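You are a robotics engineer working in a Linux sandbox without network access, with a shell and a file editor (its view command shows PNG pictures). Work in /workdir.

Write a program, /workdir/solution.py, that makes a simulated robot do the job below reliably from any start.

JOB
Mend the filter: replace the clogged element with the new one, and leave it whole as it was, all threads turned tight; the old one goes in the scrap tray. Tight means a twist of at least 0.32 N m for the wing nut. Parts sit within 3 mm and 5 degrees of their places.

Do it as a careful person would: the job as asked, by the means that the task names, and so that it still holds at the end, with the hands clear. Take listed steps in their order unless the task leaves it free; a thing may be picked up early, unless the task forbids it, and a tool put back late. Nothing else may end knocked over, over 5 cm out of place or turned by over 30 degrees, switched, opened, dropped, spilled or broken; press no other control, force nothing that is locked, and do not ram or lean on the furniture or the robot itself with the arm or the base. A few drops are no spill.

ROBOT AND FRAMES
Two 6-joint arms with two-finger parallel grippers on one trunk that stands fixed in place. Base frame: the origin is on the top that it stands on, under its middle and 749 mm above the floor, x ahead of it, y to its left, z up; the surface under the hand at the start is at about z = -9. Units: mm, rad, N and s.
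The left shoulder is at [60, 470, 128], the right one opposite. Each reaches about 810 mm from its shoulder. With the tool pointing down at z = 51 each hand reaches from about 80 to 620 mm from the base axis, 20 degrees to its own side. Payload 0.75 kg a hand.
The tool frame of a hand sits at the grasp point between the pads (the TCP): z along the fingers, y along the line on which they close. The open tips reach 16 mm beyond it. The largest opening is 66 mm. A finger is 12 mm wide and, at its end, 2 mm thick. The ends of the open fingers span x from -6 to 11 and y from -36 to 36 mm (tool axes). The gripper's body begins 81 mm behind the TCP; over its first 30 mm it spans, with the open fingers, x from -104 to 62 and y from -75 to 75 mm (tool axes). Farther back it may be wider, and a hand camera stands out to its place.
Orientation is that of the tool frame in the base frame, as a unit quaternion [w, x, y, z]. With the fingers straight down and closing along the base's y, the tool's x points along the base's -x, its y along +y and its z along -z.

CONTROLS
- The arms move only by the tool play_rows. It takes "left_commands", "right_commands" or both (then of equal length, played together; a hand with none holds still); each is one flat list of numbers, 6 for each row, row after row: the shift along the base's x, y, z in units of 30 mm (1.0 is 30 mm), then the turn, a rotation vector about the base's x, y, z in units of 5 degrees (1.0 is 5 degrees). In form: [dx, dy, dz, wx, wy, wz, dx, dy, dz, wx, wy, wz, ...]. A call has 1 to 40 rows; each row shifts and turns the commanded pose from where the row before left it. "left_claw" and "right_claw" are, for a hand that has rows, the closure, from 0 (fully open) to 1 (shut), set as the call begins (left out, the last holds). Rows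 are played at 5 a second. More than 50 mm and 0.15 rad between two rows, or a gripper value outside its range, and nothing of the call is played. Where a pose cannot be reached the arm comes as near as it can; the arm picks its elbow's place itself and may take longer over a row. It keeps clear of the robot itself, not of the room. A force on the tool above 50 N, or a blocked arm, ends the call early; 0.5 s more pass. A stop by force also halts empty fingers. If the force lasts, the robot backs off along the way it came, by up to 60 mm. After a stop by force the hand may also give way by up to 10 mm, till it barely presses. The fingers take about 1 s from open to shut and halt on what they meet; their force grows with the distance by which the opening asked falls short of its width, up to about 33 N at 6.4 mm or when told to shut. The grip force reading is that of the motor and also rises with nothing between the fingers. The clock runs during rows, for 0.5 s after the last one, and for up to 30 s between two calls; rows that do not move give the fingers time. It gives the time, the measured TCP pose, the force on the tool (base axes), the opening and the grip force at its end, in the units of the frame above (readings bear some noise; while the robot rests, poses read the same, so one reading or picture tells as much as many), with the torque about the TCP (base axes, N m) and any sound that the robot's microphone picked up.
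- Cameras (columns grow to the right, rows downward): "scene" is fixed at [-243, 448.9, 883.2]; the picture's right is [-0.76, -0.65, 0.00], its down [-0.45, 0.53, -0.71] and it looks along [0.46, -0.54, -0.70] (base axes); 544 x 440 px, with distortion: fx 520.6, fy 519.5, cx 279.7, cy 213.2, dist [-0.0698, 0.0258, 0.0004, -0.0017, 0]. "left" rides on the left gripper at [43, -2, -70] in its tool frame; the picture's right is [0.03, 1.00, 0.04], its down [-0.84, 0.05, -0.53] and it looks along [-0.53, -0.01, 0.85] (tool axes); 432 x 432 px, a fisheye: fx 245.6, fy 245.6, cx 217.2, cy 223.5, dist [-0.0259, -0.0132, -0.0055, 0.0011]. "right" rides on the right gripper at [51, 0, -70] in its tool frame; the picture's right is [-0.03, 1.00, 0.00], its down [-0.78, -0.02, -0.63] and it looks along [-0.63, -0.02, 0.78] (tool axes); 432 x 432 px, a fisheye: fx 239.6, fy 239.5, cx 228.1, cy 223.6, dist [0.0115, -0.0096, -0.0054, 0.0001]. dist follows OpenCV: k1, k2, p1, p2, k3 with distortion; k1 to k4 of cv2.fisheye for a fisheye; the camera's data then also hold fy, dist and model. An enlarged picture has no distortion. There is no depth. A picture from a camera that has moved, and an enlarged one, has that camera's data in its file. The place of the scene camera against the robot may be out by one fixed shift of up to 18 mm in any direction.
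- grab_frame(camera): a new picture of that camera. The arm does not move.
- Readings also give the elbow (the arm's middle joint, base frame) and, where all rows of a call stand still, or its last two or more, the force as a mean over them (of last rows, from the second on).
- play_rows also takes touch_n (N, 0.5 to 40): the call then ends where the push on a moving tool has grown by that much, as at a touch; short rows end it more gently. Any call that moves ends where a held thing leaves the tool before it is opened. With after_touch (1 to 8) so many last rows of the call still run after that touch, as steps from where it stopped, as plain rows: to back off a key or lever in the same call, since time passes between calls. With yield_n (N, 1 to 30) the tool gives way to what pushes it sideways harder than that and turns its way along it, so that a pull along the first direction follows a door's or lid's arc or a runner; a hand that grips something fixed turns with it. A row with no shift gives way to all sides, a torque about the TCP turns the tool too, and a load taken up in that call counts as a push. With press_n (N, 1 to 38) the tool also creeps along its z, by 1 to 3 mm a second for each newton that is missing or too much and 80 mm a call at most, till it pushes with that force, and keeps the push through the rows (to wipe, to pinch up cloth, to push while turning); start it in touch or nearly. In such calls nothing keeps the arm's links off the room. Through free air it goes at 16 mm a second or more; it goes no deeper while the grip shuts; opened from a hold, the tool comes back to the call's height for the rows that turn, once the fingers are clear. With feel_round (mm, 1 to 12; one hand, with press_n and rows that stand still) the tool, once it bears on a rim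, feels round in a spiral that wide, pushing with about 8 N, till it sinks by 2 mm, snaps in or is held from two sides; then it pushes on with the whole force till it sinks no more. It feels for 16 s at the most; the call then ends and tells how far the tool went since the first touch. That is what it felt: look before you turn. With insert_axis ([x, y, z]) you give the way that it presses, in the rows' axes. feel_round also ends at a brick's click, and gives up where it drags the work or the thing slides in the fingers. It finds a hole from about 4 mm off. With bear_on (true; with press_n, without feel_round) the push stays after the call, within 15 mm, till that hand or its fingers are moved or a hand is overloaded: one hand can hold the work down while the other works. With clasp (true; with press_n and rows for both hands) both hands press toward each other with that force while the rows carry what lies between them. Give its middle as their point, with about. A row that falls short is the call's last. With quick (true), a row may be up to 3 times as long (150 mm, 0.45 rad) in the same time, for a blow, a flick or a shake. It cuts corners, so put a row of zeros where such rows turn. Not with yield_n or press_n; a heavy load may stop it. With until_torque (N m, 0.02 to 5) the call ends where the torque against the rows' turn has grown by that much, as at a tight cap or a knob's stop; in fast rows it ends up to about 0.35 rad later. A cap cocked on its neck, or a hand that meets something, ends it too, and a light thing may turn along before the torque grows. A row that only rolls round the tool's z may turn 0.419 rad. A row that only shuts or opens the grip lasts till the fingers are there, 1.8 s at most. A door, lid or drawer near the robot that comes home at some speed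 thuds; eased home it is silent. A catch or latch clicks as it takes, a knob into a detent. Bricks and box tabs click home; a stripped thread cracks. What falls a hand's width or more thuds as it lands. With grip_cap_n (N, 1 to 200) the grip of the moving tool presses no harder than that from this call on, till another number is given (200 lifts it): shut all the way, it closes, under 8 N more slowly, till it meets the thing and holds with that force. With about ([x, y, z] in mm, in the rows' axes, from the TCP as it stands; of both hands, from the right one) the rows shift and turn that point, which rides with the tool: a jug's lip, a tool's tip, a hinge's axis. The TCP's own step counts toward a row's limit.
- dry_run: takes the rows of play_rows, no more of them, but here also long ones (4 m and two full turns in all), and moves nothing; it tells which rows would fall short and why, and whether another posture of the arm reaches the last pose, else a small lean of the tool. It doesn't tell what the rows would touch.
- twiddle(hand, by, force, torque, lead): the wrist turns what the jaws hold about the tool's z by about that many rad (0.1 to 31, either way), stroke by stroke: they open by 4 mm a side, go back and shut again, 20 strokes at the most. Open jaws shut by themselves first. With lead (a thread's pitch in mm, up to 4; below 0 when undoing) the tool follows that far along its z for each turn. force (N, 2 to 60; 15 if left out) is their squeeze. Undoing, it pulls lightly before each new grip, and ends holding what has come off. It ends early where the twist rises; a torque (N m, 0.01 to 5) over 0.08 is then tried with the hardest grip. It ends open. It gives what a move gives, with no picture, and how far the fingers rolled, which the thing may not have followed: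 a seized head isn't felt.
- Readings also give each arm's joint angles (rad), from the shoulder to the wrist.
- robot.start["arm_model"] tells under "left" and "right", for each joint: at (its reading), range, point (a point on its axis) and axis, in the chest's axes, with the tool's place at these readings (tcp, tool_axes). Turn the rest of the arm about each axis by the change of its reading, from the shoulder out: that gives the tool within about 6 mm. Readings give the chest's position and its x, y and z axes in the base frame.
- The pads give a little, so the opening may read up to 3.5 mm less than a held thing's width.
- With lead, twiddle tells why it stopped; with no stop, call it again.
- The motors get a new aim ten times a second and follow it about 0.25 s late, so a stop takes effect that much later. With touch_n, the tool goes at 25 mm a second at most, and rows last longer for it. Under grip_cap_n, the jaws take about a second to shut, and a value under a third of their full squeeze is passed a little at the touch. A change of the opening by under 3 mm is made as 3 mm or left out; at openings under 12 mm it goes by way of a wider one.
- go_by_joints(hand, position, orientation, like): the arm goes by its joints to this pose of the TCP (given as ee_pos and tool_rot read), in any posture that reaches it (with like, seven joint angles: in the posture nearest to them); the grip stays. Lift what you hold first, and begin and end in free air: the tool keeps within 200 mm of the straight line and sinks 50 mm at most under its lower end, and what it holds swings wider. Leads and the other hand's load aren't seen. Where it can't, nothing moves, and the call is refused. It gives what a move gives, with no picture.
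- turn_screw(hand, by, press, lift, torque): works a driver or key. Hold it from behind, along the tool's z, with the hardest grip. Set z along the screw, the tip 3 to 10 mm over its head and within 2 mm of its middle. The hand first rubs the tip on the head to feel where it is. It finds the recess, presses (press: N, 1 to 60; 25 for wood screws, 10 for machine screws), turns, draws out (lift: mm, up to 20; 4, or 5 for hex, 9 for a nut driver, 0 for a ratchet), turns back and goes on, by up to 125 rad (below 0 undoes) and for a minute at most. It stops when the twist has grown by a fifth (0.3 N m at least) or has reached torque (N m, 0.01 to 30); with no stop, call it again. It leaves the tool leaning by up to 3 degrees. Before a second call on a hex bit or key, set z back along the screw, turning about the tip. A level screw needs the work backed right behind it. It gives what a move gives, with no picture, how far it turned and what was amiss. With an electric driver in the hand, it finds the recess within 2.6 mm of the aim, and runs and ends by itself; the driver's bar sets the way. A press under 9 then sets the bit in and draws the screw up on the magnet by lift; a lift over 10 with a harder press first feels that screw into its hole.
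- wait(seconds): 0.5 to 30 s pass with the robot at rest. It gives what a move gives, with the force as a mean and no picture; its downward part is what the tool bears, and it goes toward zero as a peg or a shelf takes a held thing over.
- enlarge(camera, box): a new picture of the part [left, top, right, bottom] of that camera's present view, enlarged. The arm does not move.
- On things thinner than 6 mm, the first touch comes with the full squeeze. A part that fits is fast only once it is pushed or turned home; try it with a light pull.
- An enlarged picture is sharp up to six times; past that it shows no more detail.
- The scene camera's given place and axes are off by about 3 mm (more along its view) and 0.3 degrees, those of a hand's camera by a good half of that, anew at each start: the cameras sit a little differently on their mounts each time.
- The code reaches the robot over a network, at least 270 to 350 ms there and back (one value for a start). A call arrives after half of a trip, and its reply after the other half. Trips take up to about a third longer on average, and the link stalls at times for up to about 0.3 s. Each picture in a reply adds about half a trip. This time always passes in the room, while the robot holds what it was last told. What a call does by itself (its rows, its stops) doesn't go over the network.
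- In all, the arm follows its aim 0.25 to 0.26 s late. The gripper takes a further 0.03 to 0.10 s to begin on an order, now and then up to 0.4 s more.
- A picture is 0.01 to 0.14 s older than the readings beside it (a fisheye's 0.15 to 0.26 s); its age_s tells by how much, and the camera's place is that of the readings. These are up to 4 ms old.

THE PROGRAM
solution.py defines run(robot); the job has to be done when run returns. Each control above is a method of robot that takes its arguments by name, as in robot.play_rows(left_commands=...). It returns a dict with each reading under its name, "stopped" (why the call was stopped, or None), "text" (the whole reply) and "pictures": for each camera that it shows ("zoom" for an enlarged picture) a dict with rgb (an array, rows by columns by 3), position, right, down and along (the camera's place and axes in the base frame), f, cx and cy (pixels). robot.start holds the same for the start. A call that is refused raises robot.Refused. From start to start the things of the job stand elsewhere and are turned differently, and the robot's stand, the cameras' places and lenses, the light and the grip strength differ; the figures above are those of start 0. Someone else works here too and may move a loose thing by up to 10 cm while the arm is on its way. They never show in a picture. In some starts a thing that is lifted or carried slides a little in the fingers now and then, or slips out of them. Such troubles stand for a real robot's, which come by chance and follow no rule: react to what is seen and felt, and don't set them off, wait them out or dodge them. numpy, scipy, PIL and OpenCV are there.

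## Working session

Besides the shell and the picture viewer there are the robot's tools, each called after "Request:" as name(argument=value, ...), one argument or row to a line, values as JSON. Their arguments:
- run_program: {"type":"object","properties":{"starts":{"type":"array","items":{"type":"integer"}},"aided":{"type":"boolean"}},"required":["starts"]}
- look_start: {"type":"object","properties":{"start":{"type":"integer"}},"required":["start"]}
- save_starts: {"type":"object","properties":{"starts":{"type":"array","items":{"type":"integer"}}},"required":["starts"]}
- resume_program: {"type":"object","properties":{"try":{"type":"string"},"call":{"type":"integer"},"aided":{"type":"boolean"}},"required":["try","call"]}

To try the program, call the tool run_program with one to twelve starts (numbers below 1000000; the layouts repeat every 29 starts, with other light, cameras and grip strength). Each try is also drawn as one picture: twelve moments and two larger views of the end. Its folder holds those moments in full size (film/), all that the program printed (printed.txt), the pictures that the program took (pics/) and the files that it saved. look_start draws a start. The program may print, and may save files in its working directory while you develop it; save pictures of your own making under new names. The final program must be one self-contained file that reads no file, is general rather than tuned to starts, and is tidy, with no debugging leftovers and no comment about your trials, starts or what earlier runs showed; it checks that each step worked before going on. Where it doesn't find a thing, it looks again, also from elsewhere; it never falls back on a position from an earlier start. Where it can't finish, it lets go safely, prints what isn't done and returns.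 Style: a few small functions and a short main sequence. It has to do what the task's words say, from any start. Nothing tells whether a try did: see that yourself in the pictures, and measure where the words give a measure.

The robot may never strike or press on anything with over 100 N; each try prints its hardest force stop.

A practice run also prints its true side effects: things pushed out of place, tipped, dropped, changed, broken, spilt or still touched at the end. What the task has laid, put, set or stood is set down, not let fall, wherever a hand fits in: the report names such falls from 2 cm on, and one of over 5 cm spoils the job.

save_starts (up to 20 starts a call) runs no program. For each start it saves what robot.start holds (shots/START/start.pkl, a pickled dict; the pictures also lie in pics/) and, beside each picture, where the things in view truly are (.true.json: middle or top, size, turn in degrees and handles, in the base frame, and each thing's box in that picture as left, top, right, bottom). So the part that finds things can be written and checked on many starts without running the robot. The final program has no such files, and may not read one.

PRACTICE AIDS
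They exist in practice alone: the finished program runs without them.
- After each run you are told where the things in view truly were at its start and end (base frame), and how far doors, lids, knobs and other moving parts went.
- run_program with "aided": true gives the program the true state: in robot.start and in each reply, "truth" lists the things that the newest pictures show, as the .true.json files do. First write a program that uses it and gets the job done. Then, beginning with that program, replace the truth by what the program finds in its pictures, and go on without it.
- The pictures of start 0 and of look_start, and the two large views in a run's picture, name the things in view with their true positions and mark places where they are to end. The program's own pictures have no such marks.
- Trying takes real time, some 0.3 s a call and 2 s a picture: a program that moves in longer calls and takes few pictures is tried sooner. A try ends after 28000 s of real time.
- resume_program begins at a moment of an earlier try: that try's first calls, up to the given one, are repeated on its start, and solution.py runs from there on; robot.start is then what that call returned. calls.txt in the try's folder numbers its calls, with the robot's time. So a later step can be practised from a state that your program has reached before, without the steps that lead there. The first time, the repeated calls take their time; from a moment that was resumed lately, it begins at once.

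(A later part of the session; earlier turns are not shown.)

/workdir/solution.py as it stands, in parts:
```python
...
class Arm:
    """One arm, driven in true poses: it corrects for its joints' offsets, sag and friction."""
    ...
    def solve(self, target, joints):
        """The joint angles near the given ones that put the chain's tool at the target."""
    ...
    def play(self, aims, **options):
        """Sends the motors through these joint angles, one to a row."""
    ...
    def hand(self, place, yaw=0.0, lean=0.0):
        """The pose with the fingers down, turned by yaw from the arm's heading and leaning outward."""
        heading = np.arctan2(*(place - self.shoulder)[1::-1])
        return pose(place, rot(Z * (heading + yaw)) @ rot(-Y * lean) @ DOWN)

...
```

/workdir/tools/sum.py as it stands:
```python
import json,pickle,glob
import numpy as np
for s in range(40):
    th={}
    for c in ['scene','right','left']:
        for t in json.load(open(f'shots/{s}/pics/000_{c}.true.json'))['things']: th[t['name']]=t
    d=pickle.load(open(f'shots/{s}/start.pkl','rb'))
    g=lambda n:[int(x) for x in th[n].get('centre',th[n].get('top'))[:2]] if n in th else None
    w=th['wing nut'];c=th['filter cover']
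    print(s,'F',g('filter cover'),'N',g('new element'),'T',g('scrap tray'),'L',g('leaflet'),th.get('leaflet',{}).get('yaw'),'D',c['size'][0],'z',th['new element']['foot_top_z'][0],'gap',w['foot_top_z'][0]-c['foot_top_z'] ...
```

```bash
cd /workdir && cat src/d_arm.py src/e_cal.py
```

```text
# ---------------------------------------------------------------- arms

DOWN = np.diag([-1.0, 1.0, -1.0])
TIP = 16.0
LINK_WEIGHTS = 7.8, 7.4, 6.9


class Arm:
    """One arm, driven in true poses: it corrects for its joints' offsets, sag and friction."""

    def __init__(self, robot, side):
        self.robot, self.side = robot, side
        self.model = {key: np.array(value) for key, value in robot.start["arm_model"][side].items()}
        self.chest = pose(robot.start["chest position"])
        self.shoulder = apply(self.chest, self.model["point"][1])
        self.errors = np.zeros(14)
        self.joints = self.model["at"]
        self.note(robot.start)
        self.aim = self.joints
        self.bias = np.zeros(7)
        self.friction = np.array([5, 11, 0, 5, 4, 4, 7]) * 1e-3
        self.mount = inv(self.tool) @ View(robot.start["pictures"][side]).camera

    def chain(self, joints):
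        """The tool's pose, and a point on each joint's axis and that axis."""
        frames = [self.chest]
        for point, axes in zip(self.model["point"], rot(self.model["axis"] * (joints - self.model["at"])[:, None])):
            frames.append(frames[-1] @ pose(point - axes @ point, axes))
        points = np.array([apply(f, p) for f, p in zip(frames, self.model["point"])])
        axes = np.array([f[:3, :3] @ a for f, a in zip(frames, self.model["axis"])])
        return frames[-1] @ axes_pose(self.model["tcp"], self.model["tool_axes"]), points, axes

    def bend(self, joints):
        """By how much the joints truly stand off these readings."""
        tool, points, axes = self.chain(joints)
        middles = points[[1, 3]].mean(0), points[[3, 5]].mean(0), apply(tool, (-10, 0, -130))
        load = sum((np.cross(middle - points, -Z * weight) * axes).sum(1) * (np.arange(7) <= last)
                   for middle, weight, last in zip(middles, LINK_WEIGHTS, (1, 3, 6)))
        return self.errors[:7] + self.errors[7:] * load / 1000

    def true_pose(self, joints):
        return self.chain(joints + self.bend(joints))[0]

    def solve(self, target, joints):
        """The joint angles near the given ones that put the chain's tool at the target."""
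        for _ in range(30):
            tool, points, axes = self.chain(joints)
            miss = np.r_[target[:3, 3] - tool[:3, 3], 200 * rotvec(target[:3, :3] @ tool[:3, :3].T)]
            if norm(miss) < 0.01:
                return joints
            step = np.linalg.lstsq(np.c_[np.cross(axes, tool[:3, 3] - points), 200 * axes].T, miss, rcond=1e-6)[0]
            joints = joints + step * min(1, 0.3 / np.abs(step).max())
        raise Trouble(f"the {self.side} arm does not reach {target[:3, 3].round()}")

    def note(self, reply):
        w, x, y, z = reply[self.side + "_tool_rot"]
        self.joints = self.solve(pose(reply[self.side + "_ee_pos"], Rotation.from_quat([x, y, z, w]).as_matrix()),
                                 self.joints)
        self.tool = self.true_pose(self.joints)
        self.width = reply[self.side + "_width"]
        self.twist = reply[self.side + "_ft_torque"][2]
        self.reply = reply

    def play(self, aims, **options):
        """Sends the motors through these joint angles, one to a row."""
        poses = [self.chain(aim)[0] for aim in [self.aim, *aims]]
        rows = [np.r_[(b - a)[:3, 3] / 30, np.degrees(rotvec(b[:3, :3] @ a[:3, :3].T)) / 5]
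                for a, b in zip(poses, poses[1:])]
        for first in range(0, len(rows), 40):
            commands = {self.side + "_commands": np.ravel(rows[first:first + 40]).tolist()}
            self.note(self.robot.play_rows(**commands, **options))
            if self.reply["stopped"]:
                self.aim = self.joints
                raise Trouble(f"the {self.side} arm was stopped: {self.reply['stopped']}")
        self.aim = aims[-1]

    def follow(self, course, free=True):
        """Moves through these joint readings, leading each joint by its friction; learns that lead in free air."""
        ways = np.tanh(np.diff([self.joints, *course], axis=0) * len(course) / 0.0007)
        aims = list(course + self.bias + ways * self.friction)
        share = 0.15 if np.abs(course[-1] - self.joints).max() > 0.04 else 0.5
        self.play(aims + aims[-1:] * 2)
        if free:
            lag = np.clip(course[-1] - self.joints, -0.02, 0.02) * np.abs(ways[-1])
            self.bias = self.bias + (1 - share) * lag
            self.friction = np.clip(self.friction + share * lag * ways[-1], 0, 0.025)

    def move(self, target, pace=25.0, free=True):
        """Moves the tool straight to a pose, by at most pace a row."""
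        shift, swing = (target - self.tool)[:3, 3], rotvec(target[:3, :3] @ self.tool[:3, :3].T)
        count = 1 + int(max(norm(shift), 200 * norm(swing)) / pace)
        course = [self.joints]
        for part in np.arange(1, count + 1) / count:
            between = pose(self.tool[:3, 3] + part * shift, rot(part * swing) @ self.tool[:3, :3])
            true = self.solve(between, course[-1])
            course.append(true - self.bend(true - self.bend(true)))
        self.follow(np.array(course[1:]), free)

    def settle(self, target, pace=25.0, within=0.4):
        """Moves to a pose in free air and corrects till the tool is there."""
        for _ in range(8):
            self.move(target, pace)
            swing = norm(rotvec(target[:3, :3] @ self.tool[:3, :3].T))
            if norm((target - self.tool)[:3, 3] * [1, 1, 0.5]) < within and swing < 0.02 * within:
                return

    def claw(self, closure):
        self.play([self.aim] * 3, **{self.side + "_claw": closure})

    def hand(self, place, yaw=0.0, lean=0.0):
        """The pose with the fingers down, turned by yaw from the arm's heading and leaning outward."""
        heading = np.arctan2(*(place - self.shoulder)[1::-1])
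        return pose(place, rot(Z * (heading + yaw)) @ rot(-Y * lean) @ DOWN)

    def reaches(self, tool):
        wrist = apply(tool, (0, 0, -200)) - self.shoulder
        return norm(wrist) < 588 and norm(wrist[:2]) > 170

    def look(self, points=None):
        """A picture of the hand's camera, enlarged onto these points if any are given."""
        if points is None:
            view = View(self.robot.grab_frame(camera=self.side)["pictures"][self.side])
        else:
            whole = View(self.robot.start["pictures"][self.side])
            whole.camera = self.tool @ self.mount
            pixels, size = whole.project(points), len(whole.image)
            half = np.clip(np.ptp(pixels, axis=0).max() / 2, 36, 120)
            middle = np.clip((pixels.min(0) + pixels.max(0)) / 2, half, size - half)
            box = np.r_[middle - half, middle + half].astype(int).tolist()
            view = View(self.robot.enlarge(camera=self.side, box=box)["pictures"]["zoom"])
        view.camera = self.tool @ self.mount
        return view


# ---------------------------------------------------------------- finding the filter, calibrating on it

def hull(frame, radius, low, high):
    """Points round an upright cylinder."""
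    return apply(frame, np.vstack([circle(radius, height, ANY, 12)[0] for height in (low, high)]))


def measure_mount(arm):
    """Corrects the camera's place on the hand by where it shows the fingers."""
    view = arm.look(hull(arm.tool, 40, -10, TIP))
    seen, _, share = fit(view, fingers_outline(arm.width), arm.tool, [2.5] * 3 + [0.003] * 3)
    print('mount', share, step_of(inv(arm.tool) @ seen))  # DEBUG
    if share > 0.6:
        arm.mount = inv(seen) @ view.camera
    return share > 0.6


def spot_filter(view, guess, reach, tilt):
    """The likeliest pose of the whole filter near a guess, as fit returns it."""
    covers = shifted(raised(guess, 120), grid(reach, 3.5))
    marks, found = scores(view, cover_outline, covers), []
    for _ in range(1 + int(reach / 80)):
        best = covers[marks.argmax()]
        marks[norm((covers - best)[:, :3, 3]) < 40] = -1
        cover = fit(view, cover_outline, best, [20, 20, 10, 0.01, 0.01, 0.01])[0]
        yaws = np.array([pose(-120 * Z, rot(Z * yaw)) for yaw in np.arange(-20, 20) * np.pi / 40])
        bases = np.vstack([cover @ turn(lean) @ yaws for lean in grid(tilt, 0.025)])
        base = bases[scores(view, base_outline, bases).argmax()]
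        found.append(fit(view, filter_outline, base, [20, 20, 30, 0.05, 0.05, 0.2]))
    return max(found, key=lambda result: result[2])


def calibrate(arms, sightings, base):
    """Fits the arms' errors to their sightings of the filter; returns its pose, its scale and the misfit."""
    def unpack(values):
        for arm, errors in zip(arms, values[5:].reshape(2, 14)):
            arm.errors = errors
        return pose(values[:3]) @ base @ turn(Z * values[3]), 1 + values[4]

    def misfits(values):
        frame, scale = unpack(values)
        cameras = [step_of(inv(arm.true_pose(joints) @ arm.mount) @ frame @ pose(seen[:3, 3] * scale, seen[:3, :3]))
                   for arm, joints, seen in sightings]
        return np.r_[np.ravel(np.divide(cameras, [0.3] * 3 + [0.0013] * 3)), values / spread]

    joint_spread = [0.02, 0.015, 1, 0.03, 0.06, 0.06, 0.06, 1, 0.002, 1, 0.008, 0.01, 0.01, 0.01]
    spread = np.array([30, 30, 15, 0.2, 0.1] + joint_spread * 2)
    result = least_squares(misfits, np.zeros(33), x_scale=spread, loss="soft_l1", f_scale=2, max_nfev=25)
    return *unpack(result.x), np.sqrt(np.mean(result.fun[:-33] ** 2))


def within_reach(arm, place, yaw=0.0, lean=0.0):
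    """A pose of the hand at this place, leaning more and turned less if the arm is too short otherwise."""
    for more in np.linspace(0, 1, 21):
        tool = arm.hand(place, yaw * (1 - 0.7 * more), lean + more * (1.2 - lean))
        if arm.reaches(tool):
            return tool
    raise Trouble(f"the {arm.side} arm does not reach {np.round(place)}")


def rest(arm):
    """Takes the hand up and out of the way, where it looks over the table."""
    arm.move(arm.hand(arm.shoulder * [1, 0.75, 0] + [190, 0, 330]))


VIEWPOINTS = (((-10, 0, 250), 0, 0), ((-30, 45, 225), -0.7, 0), ((-90, 0, 225), 0, 0.35),
              ((-30, -45, 225), 0.7, 0), ((5, 0, 210), 0.3, 0), ((-5, 0, 205), -0.3, 0))


def sight_filter(arm, base):
    """Looks at the filter from several sides; returns the joints and the camera's pose against it for each."""
    sightings, guess = [], base
    for offset, yaw, lean in VIEWPOINTS:
        place = base[:3, 3] + arm.hand(base[:3, 3])[:3, :3] @ DOWN @ offset
        arm.settle(within_reach(arm, place, yaw, lean), within=3)
        view = arm.look(np.vstack([hull(guess, 95, 0, 0), hull(guess, 40, 130, 130)]))
        seen, _, share = spot_filter(view, guess, 60, 0.16)
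        print('sight', arm.side, share, seen[:3, 3])  # DEBUG
        if share > 0.55:
            sightings.append((arm, arm.joints, inv(seen) @ view.camera))
            guess = pose(seen[:3, 3], base[:3, :3])
    return sightings


def find_filter(robot, arms):
    """Roughly where the filter stands, from the first pictures or else from new ones."""
    def views():
        yield from (View(robot.start["pictures"][name]) for name in ("right", "left", "scene"))
        for arm, yaw in itertools.product(arms, (0, 0.5, -0.5)):
            arm.move(arm.hand(arm.tool[:3, 3], yaw))
            yield arm.look()

    for view in views():
        seen, _, share = spot_filter(view, pose(250 * X), 330, 0.16)
        if share > 0.65:
            eye = view.camera[:3, 3]
            place = eye + (seen[:3, 3] - eye) * eye[2] / (eye[2] - seen[2, 3])
            return pose(place, rot(Z * np.arctan2(seen[1, 0], seen[0, 0])))
    raise Trouble("the filter was not found")


def survey(robot, arms):
    """Calibrates both arms; returns the filter's pose and its size against the nominal one."""
    for arm in arms:
        rest(arm)
    base, sightings = find_filter(robot, arms), []
    for arm in arms:
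        measure_mount(arm)
        sightings += sight_filter(arm, base)
        arm.move(raised(arm.tool, 10))
        rest(arm)
    base, scale, misfit = calibrate(arms, sightings, base)
    print('cal', base[:3, 3], np.degrees(rotvec(base[:3, :3])[2]), 58 * scale, misfit, [np.degrees(a.errors) for a in arms])  # DEBUG
    return base, scale
```

```bash
cd /workdir && cat dev/dbg.py dev/e3.py tools/common.py; head -c 6000 runs/007_start16/printed.txt; echo; echo ------; head -c 5000 runs/007_start10/printed.txt
```

```text
import pickle
np.set_printoptions(precision=2,suppress=True,linewidth=200)
def show(arm,tag='',ref=None):
    r=arm.reply;d=arm.side;T=arm.tool
    ex=[l for l in r['text'].split('\n') if not l.startswith(('left','right','chest','time'))]
    print(tag,r['time'],'p',T[:3,3]-(0 if ref is None else ref[:3,3]),'tilt',np.degrees(T[:2,2]),'q7 %.2f'%arm.joints[6],'F',r[d+'_contact_force'],r[d+'_ft_torque'][2],'w',r[d+'_width'],r[d+'_gripper_force'],*ex)
def run(robot):
    arms=[Arm(robot,s) for s in('left','right')]
    base,s=survey(robot,arms)
    arm=min(arms,key=lambda a:norm(a.shoulder-base[:3,3]))
    rng=np.random.default_rng(0)
    for i in range(5):
        T=arm.hand(apply(base,Z*(190+rng.uniform(0,10)))+rng.normal(0,5,3)*[1,1,0],rng.normal(0,.3));E=[]
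        for k in range(5):
            arm.move(T);e=arm.tool[:3,3]-T[:3,3];E.append('%.1f/%.1f/%.2f'%(norm(e[:2]),e[2],np.degrees(norm(rotvec(T[:3,:3]@arm.tool[:3,:3].T)))))
        print(*E,arm.friction*1e3)
    def see():
        g=raised(base,135*s);v=arm.look(hull(g,35,0,25));o=scaled(nut_outline,s)
        fr=np.array([raised(g,z)@turn(Z*a) for z in np.arange(-1,14,1.5) for a in np.arange(0,np.pi,.07)])
        n,_,sh=fit(v,o,fr[scores(v,o,fr,1.3).argmax()],[1,1,2,.005,.005,.2],1.5)
        print('nut',sh,apply(inv(base),n[:3,3])/s,np.degrees(np.arctan2(n[1,0],n[0,0])));return n
    n=see()
    wings=s>1.0
    T=arm.hand(n[:3,3]);yaw=wrap(np.arctan2(n[1,0],n[0,0])-np.arctan2(T[1,0],T[0,0])+wings*np.pi/2+1.2,np.pi)-1.2
    T=arm.hand(n[:3,3]+Z*(TIP+(9 if wings else 3.5)*s),yaw)
    arm.settle(raised(T,30));arm.claw(0.15);arm.settle(T,8);show(arm,'at',T)
    for k in range(6):
        arm.claw(1);show(arm,'shut',T);see()
        arm.move(raised(T,.65)@turn(-Z*3.1),free=False);show(arm,'turned',T);see()
        if k==0: robot.grab_frame(camera=arm.side)
        arm.claw(.15);T=raised(T,.65);arm.settle(T);show(arm,'back',T)
    r=robot.twiddle(hand=arm.side,by=-6.,lead=-1.3);arm.note(r);show(arm,'twiddle',T);see()
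import sys,pickle,glob,os,json
for f in sorted(glob.glob('/workdir/src/*.py')): exec(compile(open(f).read(),f,'exec'))
np.set_printoptions(precision=2,suppress=True,linewidth=190)
def draw(view,k=2,label=''):
    im=cv2.resize(np.array(view.lens['rgb']),None,fx=k,fy=k,interpolation=cv2.INTER_CUBIC)
    if hasattr(view,'dbg'):
        px,n,o,c,s=view.dbg
        for p,nn,oo,cc,ss in zip(px,n,o,c,s):
            q=(p+nn*ss+.5)*k-.5
            if np.abs(q).max()<5000: cv2.circle(im,tuple(np.round(q).astype(int)),1,(0,255,0) if cc>.3 and abs(oo-ss)<1.2 else (255,0,0),-1)
    cv2.putText(im,label,(4,14),0,.5,(255,255,0),1)
    return im
def montage(ims,cols,out='/workdir/v/m.png'):
    h=max(i.shape[0] for i in ims);w=max(i.shape[1] for i in ims)
    W=np.zeros((h*((len(ims)+cols-1)//cols),w*cols,3),np.uint8)
    for k,i in enumerate(ims): W[h*(k//cols):h*(k//cols)+i.shape[0],w*(k%cols):w*(k%cols)+i.shape[1]]=i
    cv2.imwrite(out,W[...,::-1])
def loadpic(f):
    p=json.load(open(f[:-4]+'.json'));p['rgb']=cv2.imread(f)[...,::-1].copy();return p
def joint(views,outl,G,keys,F,widths,shared=False,gsig=3,psig=[50,50,50,1,1,1],group=None,anchor=None):
    """outl(i,eye,g) ; optimise dims G[keys] and poses F"""
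    n=len(F);K=len(keys)
    for width in widths:
        H=np.zeros((K+6*n,)*2);b=np.zeros(K+6*n);E=[]
        for i,v in enumerate(views):
            j=0 if shared else group[i] if group else i;fr=F[j];eye=apply(inv(fr),v.camera[:3,3])
            P,T,C=outl(i,eye,G);px=v.project(apply(fr,P));nr=unit(v.project(apply(fr,P+.1*T))-px)[:,::-1]*[-1,1]
            J=[((v.project(apply(fr,outl(i,eye,{**G,k:G[k]+1e-4})[0]))-px)*nr).sum(1) for k in keys]+[((v.project(apply(fr@step_pose(s),P))-px)*nr).sum(1) for s in np.eye(6)*1e-4]
            J=np.transpose(J)/1e-4;o,c=edge_offsets(v,px,nr,C,max(width,1.5));w=c/(1+(o/(.7*width))**2)**2
            ix=np.r_[:K,K+6*j:K+6*j+6];H[np.ix_(ix,ix)]+=J.T*w@J;b[ix]+=J.T@(w*o);E+=list(np.abs(o[c>.5]));v.dbg=px,nr,o,c,0*o
        if anchor: b[K:]-=np.concatenate([step_of(inv(a)@f)/np.square(psig) for a,f in zip(anchor,F)])
        s=np.linalg.solve(H+np.diag(1/np.square(np.r_[[gsig]*K,np.tile(psig,n)])),b)
        for k,x in zip(keys,s):G[k]+=x
        for j in range(n):F[j]=F[j]@step_pose(s[K+6*j:K+6*j+6])
    print('median px',np.median(E).round(3),{k:round(float(v),2) for k,v in G.items()})

def readpose(r,side):
    w,x,y,z=r[side+'_tool_rot']
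    return pose(r[side+'_ee_pos'],Rotation.from_quat([x,y,z,w]).as_matrix())
mount 0.9597542406564735 [-0.06 -0.3  -0.38  0.    0.    0.01]
sight left 0.7448537390395173 [ 216.91 -159.05   17.35]
sight left 0.7177250517568281 [ 223.2  -159.1    22.37]
sight left 0.8336997674386711 [ 215.08 -158.36   19.59]
sight left 0.8058526532826316 [ 211.09 -156.57   10.14]
sight left 0.7304498275907914 [ 217.07 -155.58   13.7 ]
sight left 0.8370724379776308 [ 219.7  -157.31   16.76]
mount 0.9181953512904155 [ 0.4   3.    0.75 -0.   -0.   -0.  ]
sight right 0.9030072414284885 [ 227.92 -128.95    5.06]
sight right 0.825252186701848 [ 225.92 -129.92    4.15]
sight right 0.7833611826742849 [ 228.18 -131.43    7.75]
sight right 0.7705678968968186 [ 230.19 -129.46    6.48]
sight right 0.8796114346787737 [ 229.28 -129.93    4.64]
sight right 0.9212140751533767 [ 228.72 -130.06    4.63]
cal [ 229.48 -134.54   -3.92] -87.68818044297068 59.41601055711313 0.8144789997136728 [array([ 0.66,  0.27,  0.  ,  0.23, -3.69,  2.83,  0.66,  0.  ,  0.02, -0.  ,  0.05,  0.67, -0.24, -0.  ]), array([ 0.96,  0.87, -0.  , -1.29, -1.26,  0.9 ,  0.97,  0.  , -0.06,  0.  ,  0.29,  0.41,  0.05,  0.  ])]
1.7/0.4/0.57 0.4/-1.0/0.31 1.5/-0.9/0.31 1.7/-1.2/0.28 1.1/-0.9/0.29 [2.23 6.56 0.   8.11 1.9  2.94 0.75]
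2.3/-1.4/0.89 1.8/-0.9/0.42 0.5/1.0/0.10 0.3/-2.5/0.21 0.8/-2.7/0.27 [2.08 8.26 0.   7.19 2.15 2.29 2.92]
0.0/-0.9/0.20 0.7/0.2/0.11 1.2/0.0/0.40 0.8/1.1/0.10 0.8/-1.2/0.26 [4.17 8.72 0.   4.05 1.66 0.26 4.68]
0.3/0.5/0.91 0.7/0.8/0.27 1.0/0.5/0.58 0.5/0.4/0.15 0.6/-0.6/0.23 [6.24 7.54 0.   5.01 1.84 0.   5.62]
1.9/0.5/0.31 1.3/1.0/0.13 0.7/0.0/0.06 1.8/-0.3/0.16 1.1/0.2/0.16 [4.11 9.23 0.   5.53 2.18 2.91 4.75]
nut 0.9831480357686027 [  0.04  -0.03 134.46] -87.71201798448631
at 139.3 p [ 0.04 -0.36  1.31] tilt [-0.06  0.28] q7 1.05 F [-0.9, 1.6, 2.6] -0.14 w 56.0 0.1
shut 141.1 p [ 0.04 -0.76  0.5 ] tilt [-0.07  0.39] q7 1.04 F [-0.4, 1.6, 5.2] -0.14 w 43.3 33.3
nut 0.8269433981473329 [  0.74   0.13 134.83] 92.30677671898337
turned 148.0 p [-0.16 -0.39  1.9 ] tilt [-1.57 -0.65] q7 -2.06 F [-0.1, 0.1, -2.9] -0.17 w 43.3 32.5
nut 0.7723631119337238 [  0.48  -0.54 136.08] -90.1309009163791
back 161.4 p [-0.35  0.05  0.18] tilt [0.07 0.06] q7 1.05 F [-1.0, -0.7, 0.8] -0.03 w 56.3 0.1
shut 163.3 p [ 0.16 -0.65 -0.01] tilt [-0.05 -0.06] q7 1.04 F [-0.1, 0.8, 3.7] -0.1 w 43.3 32.8
nut 0.7933153913841873 [  0.74   0.02 135.53] 90.81088273879193
turned 170.2 p [-0.47 -0.6   0.93] tilt [-1.57 -0.42] q7 -2.06 F [-3.1, -4.1, -9.6] -0.17 w 43.3 32.9
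nut 0.792823898909522 [  0.63  -0.58 136.54] 88.17472255612313
back 189.0 p [ 0.46 -0.44  1.74] tilt [ 0.07 -0.06] q7 1.05 F [-4.0, -7.6, -3.7] 0.12 w 56.3 0.2
shut 190.7 p [ 0.77 -0.74  1.85] tilt [ 0.07 -0.17] q7 1.05 F [-2.0, -4.6, 0.1] 0.0 w 43.3 32.8
nut 0.7669611676012883 [  0.86   0.36 136.14] 88.26938950383847
turned 197.5 p [-0.57 -0.51  2.07] tilt [-1.69 -0.32] q7 -2.07 F [-2.5, -2.4, 4.2] -0.17 w 43.3 33.2
nut 0.7875182258105669 [  0.54  -0.6  136.63] 86.1538321309998
back 215.4 p [ 0.25  0.25 -0.32] tilt [0.07 0.06] q7 1.05 F [-0.3, -0.1, -0.4] -0.04 w 56.3 0.1
shut 217.2 p [ 0.16 -0.55 -0.21] tilt [-0.04 -0.06] q7 1.05 F [-2.8, -5.5, -0.1] -0.08 w 43.1 33.0
nut 0.7610114249245065 [  0.61   0.32 136.56] 86.29895379562203
turned 224.1 p [-0.06 -0.8   0.73] tilt [-1.69 -0.43] q7 -2.07 F [-3.3, -3.0, -6.9] -0.14 w 43.1 32.5
nut 0.7639879392405026 [  0.8   -0.58 137.42] 84.10993803019574
back 242.9 p [ 0.27 -0.74  0.44] tilt [ 0.07 -0.06] q7 1.05 F [-0.5, -3.3, -0.8] -0.07 w 56.1 0.1
shut 244.7 p [-0.13 -0.65 -0.15] tilt [-0.04 -0.18] q7 1.05 F [-0.7, -2.1, 2.3] 0.0 w 43.1 32.9
nut 0.7925649527252697 [  0.71   0.28 136.9 ] 84.02194586103995
turned 251.6 p [ 0.23 -0.41  0.77] tilt [-2.03 -0.53] q7 -2.06 F [-2.4, -4.6, -4.5] -0.19 w 43.1 32.3
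nut 0.7597842688638655 [  0.47  -0.38 138.2 ] 80.64113001833293
back 261.5 p [-0.04 -0.05 -0.11] tilt [ 0.08 -0.06] q7 1.05 F [0.0, 0.8, -2.4] 0.16 w 56.1 0.1
shut 263.6 p [-0.73 -0.66  0.1 ] tilt [-0.26 -0.3 ] q7 1.05 F [-1.0, 0.3, 0.5] 0.0 w 42.8 33.4
nut 0.8143462046638864 [  0.7    0.26 137.86] 79.75380603230231
turned 270.5 p [ 0.72 -0.51  0.69] tilt [-1.92 -0.2 ] q7 -2.07 F [-1.9, -1.7, -3.1] -0.15 w 42.7 33.0
nut 0.7439653637370124 [  0.54  -0.49 138.79] 76.6808781340517
back 280.4 p [ 0.05  0.05 -0.08] tilt [-0.05  0.05] q7 1.05 F [-1.4, -3.6, -0.4] 0.14 w 55.7 0.1
twiddle 343.8 p [-0.16  0.21 -7.02] tilt [ 1.03 -1.02] q7 3.26 F [-0.6, -1.4, 1.2] -0.01 w 18.4 12.5 fingers rolled: -3.683 strokes: 3 stopped: the grip shut on nothing
nut 0.6541404524005827 [  0.7   -0.29 140.1 ] -89.02356282030637

------
mount 0.9939759036144579 [-0.55 -0.26  0.64  0.01 -0.    0.  ]
sight left 0.6121365102132161 [ 256.42 -156.61  -15.1 ]
sight left 0.7274188094366165 [ 252.88 -159.73  -12.81]
sight left 0.722375299733156 [ 257.02 -160.2   -15.25]
sight left 0.6916374257244642 [ 260.37 -154.92  -15.78]
sight left 0.6630527207725927 [ 258.18 -154.99  -13.81]
sight left 0.7294894441592148 [ 256.04 -156.97  -12.58]
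mount 0.9734947222973925 [-1.13  2.19  3.34 -0.   -0.   -0.  ]
sight right 0.8431902728503263 [ 246.38 -145.5   -20.1 ]
sight right 0.6997753412990052 [ 249.95 -149.91  -21.15]
sight right 0.6958207802894788 [ 250.78 -141.53  -18.73]
sight right 0.7301924492033901 [ 245.27 -140.82  -16.82]
sight right 0.839120068048176 [ 246.89 -146.89  -18.31]
sight right 0.8059836904626143 [ 248.73 -147.55  -18.11]
cal [ 258.54 -150.7    -7.15] 85.63678363529861 55.52503690456042 0.8269012301220724 [array([ 0.35,  0.24, -0.  , -0.37, -1.16,  0.06,  0.34,  0.  ,  0.03, -0.  ,  0.09,  0.72, -0.33, -0.  ]), array([ 0.9 ,  0.96,  0.  , -1.48, -2.45, -0.23,  0.65, -0.  , -0.04,  0.  ,  0.3 ,  0.4 ,  0.06, -0.01])]
2.8/-3.5/0.67 0.5/0.2/0.23 0.8/0.4/0.23 1.1/-0.4/0.32 1.1/-0.3/0.38 [3.99 7.23 0.   5.04 3.37 2.35 1.36]
1.7/-0.4/0.20 0.5/0.3/0.30 0.4/-0.2/0.05 0.6/-0.2/0.05 0.3/-0.2/0.15 [6.42 8.1  0.   5.76 5.52 5.34 2.79]
1.9/0.6/0.60 2.3/0.5/0.63 1.0/-0.6/0.49 0.7/-0.1/0.25 0.3/-0.2/0.18 [6.12 8.87 0.   5.27 0.   0.51 3.77]
1.6/-0.6/0.57 1.0/0.0/0.41 1.7/1.2/0.36 1.3/-0.8/0.25 0.9/-0.2/0.07 [6.37 9.22 0.   6.64 1.87 1.83 4.7 ]
2.4/-0.5/0.34 2.2/-0.4/0.39 1.1/-0.3/0.20 1.1/0.1/0.30 0.2/0.0/0.39 [4.5  9.83 0.   8.19 1.84 0.   0.72]
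nut 0.9090389808279569 [ -0.19  -0.06 134.52] 85.76897528865592
at 134.2 p [ 0.06 -0.26  0.27] tilt [-0.06 -0.18] q7 2.65 F [0.9, 1.7, 3.9] -0.02 w 56.0 0.0
shut 136.2 p [-0.35 -0.05 -0.03] tilt [ 0.03 -0.1 ] q7 2.65 F [-0.1, 0.9, 3.6] -0.04 w 16.0 32.6
nut 0.7204490639733485 [ -1.02   0.31 134.87] 85.74920269515665
turned 142.9 p [ 0.03 -1.41  2.84] tilt [-1.04  2.14] q7 -0.49 F [-5.0, -6.3, 0.7] 0.0 w 14.4 32.6
nut 0.774544295013928 [  0.37   0.   134.93] -124.12695622644357
back 159.4 p [ 0.35 -0.17  0.11] tilt [0.02 0.05] q7 2.64 F [-1.2, -5.0, -3.0] 0.08 w 55.9 0.2
shut 161.4 p [-0.18  1.34  0.09] tilt [0.03 0.22] q7 2.65 F [-0.4, -2.2, -0.2] 0.02 w 15.6 33.4
nut 0.6483893813461554 [ -1.14   0.4  134.72] -124.08212318155084
turned 168.3 p [-0.36 -1.97  0.75] tilt [-0.8  1.9] q7 -0.49 F [2.2, 1.6, -0.6] -0.07 w 15.4 33.1
nut 0.7473627531333048 [  0.24   0.22 135.53] -124.35108191274429
back 181.3 p [ 0.26 -0.27  0.26] tilt [0.03 0.06] q7 2.65 F [-1.0, -3.7, 0.6] 0.09 w 55.7 0.0
shut 183.4 p [-0.43 -0.26  0.17] tilt [ 0.03 -0.1 ] q7 2.65 F [-0.9, -3.9, -0.1] 0.07 w 15.6 33.4
nut 0.5933024520561344 [ -1.5    0.45 135.39] -124.47372945263075
turned 190.1 p [-0.08 -0.9   0.64] tilt [-1.02  2.15] q7 -0.48 F [-4.7, -4.6, -0.1] -0.1 w 15.6 32.8
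nut 0.7356581839577097 [  0.14   0.17 136.13] -126.24453332881559
back 200.2 p [ 0.06 -0.29 -0.11] tilt [-0.13  0.06] q7 2.65 F [3.9, 5.4, -0.8] -0.03 w 55.5 0.2
shut 202.6 p [-0.24 -0.05  0.13] tilt [ 0.11 -0.02] q7 2.65 F [5.2, 6.5, 0.3] -0.09 w 15.6 32.7
nut 0.5918974110337555 [ -1.3    0.23 135.84] -126.09182222829716
turned 209.4 p [-0.28 -0.88  0.92] tilt [-0.86  2.15] q7 -0.48 F [-3.7, -5.3, 1.7] -0.08 w 15.4 33.0
nut 0.7267006032974994 [  0.19   0.35 136.83] -127.16465255563364
back 218.2 p [0.16 0.15 0.17] tilt [ 0.11 -0.03] q7 2.64 F [-5.4, -6.9, -2.3] 0.09 w 56.4 0.0
shut 220.2 p [-0.24  0.15  0.17] tilt [ 0.11 -0.03] q7 2.65 F [-3.8, -4.7, -0.6] 0.06 w 15.6 33.4
nut 0.6172481846418537 [ -1.6    0.3  135.92] -126.23291396557788
turned 227.0 p [ 0.05 -1.09  0.66] tilt [-1.03  1.83] q7 -0.48 F [-0.6, -1.9, 4.9] -0.12 w 15.4 32.4
nut 0.7387400699052653 [  0.01   0.04 137.08] -127.15691794728407
back 236.0 p [-0.04 -0.04 -0.26] tilt [0.28 0.14] q7 2.65 F [-4.9, -6.2, -4.0] 0.07 w 55.5 0.1
shut 238.0 p [-0.14  0.22  0.39] tilt [-0.04  0.14] q7 2.66 F [-3.9, -3.2, -1.1] 0.06 w 15.4 32.8
nut 0.6636670630095435 [ -1.76   0.26 136.58] -125.72827709442011
turned 244.8 p [-0.16 -1.38  0.92] tilt [-0.78  2.22] q7 -0.48 F [4.5, 4.1, 1.2] -0.1 w 15.2 33.6
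nut 0.696978889215188 [  0.17   0.11 137.93] -126.02892934370574
back 254.8 p [ 0.18 -0.27  0.17] tilt [ 0.03 -0.1 ] q7 2.65 F [-2.3, -5.1, -3.0] 0.08 w 55.7 0.1
twiddle 336.8 p [-2.07  0.36  2.87] tilt [0.84 0.09] q7 4.90 F [0.8, -1.6, 0.1] 0.08 w 65.4 0.0 fingers rolled: -6.004 strokes: 5
nut 0.8060121292364402 [ -0.1    0.69 139.57] 102.0484794789415
```

```bash
cd /workdir && ls runs/007_start16 runs/007_start16/pics | head -80; tail -c 2500 runs/007_start16/printed.txt | tail -n 3; head -30 runs/007_start16/calls.txt; python3 tools/sum.py; cat shots/16/pics/*scene*.true.json | head -c 3000; nproc
```

```text
runs/007_start16:
calls.txt
film
film.png
pics
printed.txt
solution.py

runs/007_start16/pics:
000_left.json
000_left.png
000_right.json
000_right.png
000_scene.json
000_scene.png
003_zoom.json
003_zoom.png
009_zoom.json
009_zoom.png
012_zoom.json
012_zoom.png
017_zoom.json
017_zoom.png
020_zoom.json
020_zoom.png
023_zoom.json
023_zoom.png
026_zoom.json
026_zoom.png
031_zoom.json
031_zoom.png
035_zoom.json
035_zoom.png
037_zoom.json
037_zoom.png
040_zoom.json
040_zoom.png
045_zoom.json
045_zoom.png
047_zoom.json
047_zoom.png
050_zoom.json
050_zoom.png
086_zoom.json
086_zoom.png
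106_zoom.json
106_zoom.png
109_zoom.json
109_zoom.png
110_right.json
110_right.png
118_zoom.json
118_zoom.png
121_zoom.json
121_zoom.png
134_zoom.json
134_zoom.png
136_zoom.json
136_zoom.png
147_zoom.json
147_zoom.png
150_zoom.json
150_zoom.png
162_zoom.json
162_zoom.png
165_zoom.json
165_zoom.png
171_zoom.json
171_zoom.png
173_zoom.json
173_zoom.png
180_zoom.json
180_zoom.png
back 280.4 p [ 0.05  0.05 -0.08] tilt [-0.05  0.05] q7 1.05 F [-1.4, -3.6, -0.4] 0.14 w 55.7 0.1
twiddle 343.8 p [-0.16  0.21 -7.02] tilt [ 1.03 -1.02] q7 3.26 F [-0.6, -1.4, 1.2] -0.01 w 18.4 12.5 fingers rolled: -3.683 strokes: 3 stopped: the grip shut on nothing
nut 0.6541404524005827 [  0.7   -0.29 140.1 ] -89.02356282030637
1 2.7 s play_rows
2 5.0 s play_rows
3 7.1 s enlarge
4 12.3 s play_rows
5 13.8 s play_rows
6 15.3 s play_rows
7 15.6 s enlarge
8 18.1 s play_rows
9 18.4 s enlarge
10 20.8 s play_rows
11 22.3 s play_rows
12 23.8 s play_rows
13 24.1 s enlarge
14 26.6 s play_rows
15 28.0 s play_rows
16 28.4 s enlarge
17 30.6 s play_rows
18 30.9 s enlarge
19 33.4 s play_rows
20 34.9 s play_rows
21 35.3 s enlarge
22 37.2 s play_rows
23 42.5 s play_rows
24 42.8 s enlarge
25 46.3 s play_rows
26 47.9 s play_rows
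27 48.2 s enlarge
28 50.9 s play_rows
29 51.2 s enlarge
30 54.1 s play_rows
0 F [311, -165] N [213, -194] T [182, 94] L None None D 61.0 z -9.0 gap 3.0 sh [60.0, -470.0] 128.1 R [ 290. -302.  342.] dT 577
1 F [333, -55] N [421, -239] T [200, 102] L [613, 57] -73.0 D 59.0 z -2.0 gap 2.0 sh [60.0, -470.0] 128.0 R [ 291. -201.  308.] dT 588
2 F [302, -66] N [353, -245] T [356, 195] L [610, -15] -94.0 D 61.0 z -5.0 gap 2.0 sh [60.0, -470.0] 127.9 R [ 261. -124.  309.] dT 727
3 F [210, -156] N [210, -313] T [80, 187] L [463, -226] -91.0 D 59.0 z -6.0 gap 2.0 sh [60.0, -470.0] 127.8 R [ 256. -368.  326.] dT 657
4 F [274, -62] N [189, -196] T [261, 171] L [529, -57] -88.0 D 61.0 z -4.0 gap 2.0 sh [60.0, -470.0] 127.9 R [ 301. -186.  311.] dT 671
5 F [262, 0] N [191, -138] T [190, 220] L [506, 7] -81.0 D 58.0 z -3.0 gap 1.0 sh [60.0, -470.0] 128.0 R [272. -95. 302.] dT 702
6 F [214, -70] N [40, -254] T [145, 239] L [488, -79] -95.0 D 56.0 z -9.0 gap 2.0 sh [60.0, -470.0] 128.0 R [ 298. -190.  293.] dT 714
7 F [126, -19] N [152, -165] T [6, 170] L [414, -88] -91.0 D 58.0 z -4.0 gap 2.0 sh [60.0, -470.0] 128.1 R [ 307. -174.  302.] dT 642
8 F [264, -121] N [79, -125] T [183, 126] L [525, -47] -97.0 D 57.0 z -5.0 gap 2.0 sh [60.0, -470.0] 128.0 R [ 278. -220.  299.] dT 608
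9 F [295, -73] N [122, -169] T [178, 194] L [603, -100] -88.0 D 63.0 z -7.0 gap 2.0 sh [60.0, -470.0] 127.9 R [ 299. -189.  314.] dT 674
10 F [257, -152] N [137, -177] T [296, 211] L [457, -181] -88.0 D 55.0 z -5.0 gap 0.0 sh [60.0, -470.0] 128.2 R [ 323. -266.  294.] dT 720
11 F [207, -120] N [54, -214] T [255, 147] L [485, -139] -104.0 D 54.0 z -3.0 gap 0.0 sh [60.0, -470.0] 128.0 R [ 300. -292.  323.] dT 647
12 F [277, -138] N [311, -330] T [283, 131] L [501, -46] -95.0 D 62.0 z -6.0 gap 3.0 sh [60.0, -470.0] 127.9 R [ 305. -287.  312.] dT 641
13 F [277, -43] N [299, -220] T [316, 298] L [603, -31] -92.0 D 59.0 z 0.0 gap 1.0 sh [60.0, -470.0] 128.0 R [274. -90. 308.] dT 809
14 F [189, 35] N [244, -76] T [203, 288] L [464, 159] -73.0 D 54.0 z -9.0 gap 2.0 sh [60.0, -470.0] 128.0 R [285. -40. 284.] dT 771
15 F [223, -97] N [171, -258] T [101, 195] L [498, -178] -69.0 D 57.0 z -6.0 gap 0.0 sh [60.0, -470.0] 128.0 R [ 311. -280.  344.] dT 666
16 F [235, -138] N [155, -274] T [209, 155] L [492, -68] -101.0 D 59.0 z -1.0 gap 0.0 sh [60.0, -470.0] 127.9 R [ 327. -361.  310.] dT 642
17 F [210, -57] N [219, -194] T [175, 248] L [453, 21] -89.0 D 56.0 z -9.0 gap 2.0 sh [60.0, -470.0] 127.9 R [ 314. -161.  292.] dT 727
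18 F [299, -42] N [175, -47] T [233, 169] L [532, -123] -67.0 D 54.0 z -5.0 gap 0.0 sh [60.0, -470.0] 128.1 R [ 316. -157.  290.] dT 662
19 F [247, -91] N [245, -329] T [111, 179] L [535, -169] -99.0 D 56.0 z -6.0 gap 2.0 sh [60.0, -470.0] 128.0 R [ 322. -266.  296.] dT 651
20 F [285, -118] N [197, -210] T [234, 207] L [534, -177] -80.0 D 58.0 z -4.0 gap 1.0 sh [60.0, -470.0] 128.0 R [ 293. -198.  332.] dT 699
21 F [227, -140] N [58, -207] T [272, 182] L [475, -211] -95.0 D 61.0 z -1.0 gap 0.0 sh [60.0, -470.0] 128.2 R [ 271. -319.  348.] dT 685
22 F [251, -5] N [222, -291] T [317, 303] L [531, -93] -91.0 D 62.0 z -9.0 gap 1.0 sh [60.0, -470.0] 128.1 R [ 268. -105.  308.] dT 814
23 F [299, 35] N [262, -177] T [312, 255] L [580, 114] -102.0 D 54.0 z -6.0 gap 3.0 sh [60.0, -470.0] 128.1 R [282. -54. 290.] dT 767
24 F [265, 16] N [138, -176] T [390, 350] L [465, -8] -84.0 D 60.0 z -8.0 gap 0.0 sh [60.0, -470.0] 128.0 R [ 300. -469.  324.] dT 883
25 F [225, -166] N [168, -352] T [145, 119] L [449, -177] -107.0 D 62.0 z -6.0 gap 0.0 sh [60.0, -470.0] 128.1 R [ 320. -429.  314.] dT 595
26 F [175, -5] N [223, -323] T [189, 279] L [416, -91] -69.0 D 57.0 z -4.0 gap 1.0 sh [60.0, -470.0] 128.0 R [ 267. -108.  300.] dT 760
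27 F [278, 27] N [270, -130] T [317, 260] L [558, 182] -96.0 D 59.0 z 0.0 gap 2.0 sh [60.0, -470.0] 128.0 R [281. -62. 308.] dT 773
28 F [317, 29] N [233, -32] T [164, 268] L [519, -3] -97.0 D 55.0 z -7.0 gap 0.0 sh [60.0, -470.0] 128.0 R [ 300. -470.  324.] dT 745
29 F [311, -165] N [213, -194] T [182, 94] L [513, 5] -84.0 D 61.0 z -9.0 gap 3.0 sh [60.0, -470.0] 128.0 R [ 269. -231.  308.] dT 577
30 F [333, -55] N [421, -239] T [200, 102] L None None D 59.0 z -2.0 gap 2.0 sh [60.0, -470.0] 128.1 R [ 294. -197.  309.] dT 588
31 F [302, -66] N [353, -245] T [356, 195] L [610, -15] -94.0 D 61.0 z -5.0 gap 2.0 sh [60.0, -470.0] 128.1 R [ 298. -191.  310.] dT 727
32 F [210, -156] N [210, -313] T [80, 187] L [463, -226] -91.0 D 59.0 z -6.0 gap 2.0 sh [60.0, -470.0] 128.0 R [ 299. -420.  306.] dT 657
33 F [274, -62] N [189, -196] T [261, 171] L [529, -57] -88.0 D 61.0 z -4.0 gap 2.0 sh [60.0, -470.0] 128.1 R [ 306. -176.  311.] dT 671
34 F [262, 0] N [191, -138] T [190, 220] L [506, 7] -81.0 D 58.0 z -3.0 gap 1.0 sh [60.0, -470.0] 127.9 R [ 265. -114.  303.] dT 702
35 F [214, -70] N [40, -254] T [145, 239] L [488, -79] -95.0 D 56.0 z -9.0 gap 2.0 sh [60.0, -470.0] 127.9 R [ 281. -216.  294.] dT 714
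36 F [126, -19] N [152, -165] T [6, 170] L [414, -88] -91.0 D 58.0 z -4.0 gap 2.0 sh [60.0, -470.0] 127.9 R [ 303. -182.  303.] dT 642
37 F [264, -121] N [79, -125] T [183, 126] L [525, -47] -97.0 D 57.0 z -5.0 gap 2.0 sh [60.0, -470.0] 127.9 R [ 349. -325.  299.] dT 608
38 F [295, -73] N [122, -169] T [178, 194] L [603, -100] -88.0 D 63.0 z -7.0 gap 2.0 sh [60.0, -470.0] 127.8 R [ 255. -135.  313.] dT 674
39 F [257, -151] N [137, -177] T [296, 211] L [457, -180] -88.0 D 55.0 z -5.0 gap 0.0 sh [60.0, -470.0] 128.0 R [ 305. -286.  294.] dT 720
{"time_s": 0.0, "things": [{"name": "new element", "centre": [155.0, -274.0, 28.0], "size": [59.0, 59.0, 59.0], "yaw": -106.0, "tilt": 0, "foot_top_z": [-1.0, 58.0], "box": [298, 186, 324, 220]}, {"name": "sight ring", "centre": [235.0, -138.0, 108.0], "size": [59.0, 59.0, 26.0], "yaw": -88.0, "tilt": 0, "foot_top_z": [94.0, 121.0], "box": [242, 207, 269, 224]}, {"name": "filter cover", "centre": [235.0, -138.0, 128.0], "size": [59.0, 59.0, 14.0], "yaw": -88.0, "tilt": 0, "foot_top_z": [121.0, 135.0], "box": [242, 193, 269, 216]}, {"name": "wing nut", "centre": [235.0, -138.0, 148.0], "size": [44.0, 19.0, 25.0], "yaw": -88.0, "tilt": 0, "foot_top_z": [135.0, 160.0], "box": [250, 187, 260, 205]}, {"name": "clogged element", "centre": [235.0, -138.0, 65.0], "size": [59.0, 59.0, 59.0], "yaw": -88.0, "tilt": 0, "foot_top_z": [36.0, 94.0], "box": [242, 210, 269, 240]}, {"name": "scrap tray", "top": [209.0, 155.0, 3.0], "size": [161.0, 132.0], "yaw": -84.0}, {"name": "diesel filter box", "centre": [577.0, 419.0, 34.0], "size": [67.0, 67.0, 70.0], "yaw": -112.0, "tilt": 0, "foot_top_z": [-1.0, 69.0]}, {"name": "diesel filter box", "centre": [581.0, 539.0, 34.0], "size": [67.0, 67.0, 70.0], "yaw": -100.0, "tilt": 0, "foot_top_z": [-1.0, 69.0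]}, {"name": "leaflet", "centre": [492.0, -68.0, 123.0], "size": [393.0, 180.0, 248.0], "yaw": -101.0, "tilt": 0, "foot_top_z": [-1.0, 247.0], "box": [33, 91, 228, 301]}]}2
```

View /workdir/start0/pics/000_scene.png

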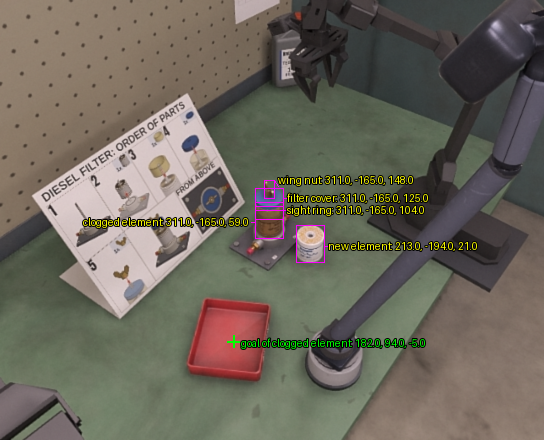

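```bash
cd /workdir
python3 - <<'E'
import json,glob
from collections import Counter
C=Counter()
for s in range(40):
    T={}
    for f in glob.glob(f'/workdir/shots/{s}/pics/*.true.json'):
        for t in json.load(open(f))['things']: T[t['name']]=t
    o=tuple(n for n in sorted(['sight ring','filter cover','wing nut','clogged element'],key=lambda n:T[n]['centre'][2]))
    C[o,tuple(T[n]['tilt'] for n in o+('new element',))]+=1
print(C)
import pickle,numpy as np
for s in range(0,40,4):
    r=pickle.load(open(f'/workdir/shots/{s}/start.pkl','rb'))
    print(s,r['left_ee_pos'],r['left_tool_rot'],r['right_ee_pos'],r['right_tool_rot'],r['chest position'],r['chest axes'][0])
print(r['arm_model']['right'])
E
cat > dev/e4.py <<'E'
def run(robot):
    arms=[Arm(robot,s) for s in('left','right')]
    rng=np.random.default_rng(0);log=[]
    for arm in arms:
        def go(aims,tag):
            arm.play(aims);r=arm.reply
            log.append(dict(side=arm.side,tag=tag,aims=np.array(aims),q=arm.joints,t=r['time'],F=r[arm.side+'_contact_force'],T=r[arm.side+'_ft_torque'],qr=r[arm.side+'_joint angles']))
        def far(T,tag):
            q=arm.solve(T,arm.aim);n=1+int(np.abs(q-arm.aim).sum()/.07)
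            go(list(np.linspace(arm.aim,q,n+1)[1:]),tag)
        go([arm.aim]*2,'zero')
        sg=1 if arm.side=='left' else -1
        for i in range(30):
            far(arm.hand(np.array([rng.uniform(200,330),sg*rng.uniform(60,330),rng.uniform(215,300)]),rng.uniform(-1.3,1.3),rng.uniform(0,.4)),'far')
            if i<10:
                go([arm.aim],'hold');go([arm.aim]*5,'hold')
        far(arm.hand(np.array([260,sg*100,220])),'far');a0=arm.aim
        for k in list(range(0,14))+list(range(14,-14,-1))+list(range(-14,1)):
            go([a0+k*np.array([1,2,0,1,1,1,2])*.001],'ramp')
        for i in range(40):
            go([a0+rng.normal(0,1,7)*np.array([7,14,0,7,7,7,12])*.001]*(1+2*(i%2)),'jump')
        far(arm.hand(np.array([250,sg*400,320])),'far')
    pickle.dump(log,open('log.pkl','wb'))
E
cat src/*.py dev/dbg.py dev/e4.py > solution.py
```

```text
Counter({(('clogged element', 'sight ring', 'filter cover', 'wing nut'), (0, 0, 0, 0, 0)): 40})
0 [299.9, 468.8, 336.8] [-0.01, 0.0, 1.0, 0.001] [290.3, -302.0, 342.5] [-0.007, -0.001, 1.0, -0.005] [0.1, 0.2, 128.1] [1.0, 0.0004, 0.0]
4 [276.2, 87.3, 310.5] [-0.005, 0.003, 1.0, 0.009] [301.1, -186.1, 311.0] [-0.007, -0.001, 1.0, -0.008] [-0.0, 0.0, 127.9] [1.0, -0.0004, 0.0]
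8 [300.3, 469.0, 323.9] [-0.008, -0.002, 1.0, 0.0] [278.4, -219.8, 298.7] [-0.006, -0.001, 1.0, -0.008] [0.1, -0.0, 128.0] [1.0, -0.0005, 0.0]
12 [300.1, 470.0, 324.0] [-0.008, 0.0, 1.0, 0.002] [305.1, -287.0, 312.3] [-0.008, -0.001, 1.0, -0.006] [0.0, 0.0, 127.9] [1.0, 0.0, 0.0]
16 [396.3, 468.0, 302.8] [-0.011, 0.001, 1.0, 0.001] [327.1, -360.8, 309.9] [-0.008, 0.0, 1.0, -0.004] [0.2, -0.0, 127.9] [1.0, 0.0, 0.0]
20 [280.8, 69.0, 300.4] [-0.005, 0.003, 1.0, 0.01] [292.7, -198.1, 332.3] [-0.007, -0.002, 1.0, -0.008] [0.1, 0.0, 128.0] [1.0, 0.0, 0.0]
24 [276.9, 222.4, 332.8] [-0.005, 0.001, 1.0, 0.007] [300.2, -469.4, 323.9] [-0.009, -0.004, 1.0, -0.001] [-0.0, -0.1, 128.0] [1.0, 0.0, 0.0]
28 [272.5, 226.7, 318.1] [-0.006, 0.001, 1.0, 0.007] [300.2, -469.8, 324.1] [-0.008, 0.002, 1.0, 0.0] [0.0, 0.1, 128.0] [1.0, 0.0, 0.0]
32 [396.2, 468.8, 299.2] [-0.011, 0.001, 1.0, 0.001] [299.2, -420.2, 305.5] [-0.008, 0.0, 1.0, -0.003] [0.0, -0.1, 128.0] [1.0, 0.0, 0.0]
36 [271.7, 98.9, 302.0] [-0.005, 0.003, 1.0, 0.009] [303.0, -182.2, 302.7] [-0.007, -0.003, 1.0, -0.007] [-0.1, 0.1, 127.9] [1.0, 0.0004, 0.0]
{'at': [0.8683, 0.10908, 0.0, 1.18229, 0.00262, 1.87029, 0.86324], 'range': [[-3.05433, 3.05433], [-1.81514, 1.22173], [0.0, 0.0], [0.03491, 3.10669], [-3.05433, 3.05433], [-1.8326, 2.19911], [-3.05433, 3.05433]], 'point': [[60.0, -470.0, -48.0], [60.0, -470.0, 0.0], [60.0, -470.0, 0.0], [119.4, -399.9, 291.8], [243.6, -253.2, 346.9], [305.7, -179.8, 374.5], [304.1, -181.2, 269.8]], 'axis': [[0.0, 0.0, 1.0], [-0.7632, 0.6461, 0.0], [0.0, 0.0, 0.0], [-0.7632, 0.6461, 0.0], [0.6211, 0.7336, 0.2758], [-0.7637, 0.6456, 0.0025], [-0.0149, -0.0138, -0.9998]], 'slides': [False, False, False, False, False, False, False], 'tcp': [302.8, -182.5, 174.8], 'tool_axes': [[-0.9999, -0.0049,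 0.0142], [-0.0051, 0.9999, -0.0137], [-0.0141, -0.0138, -0.9998]]}
```

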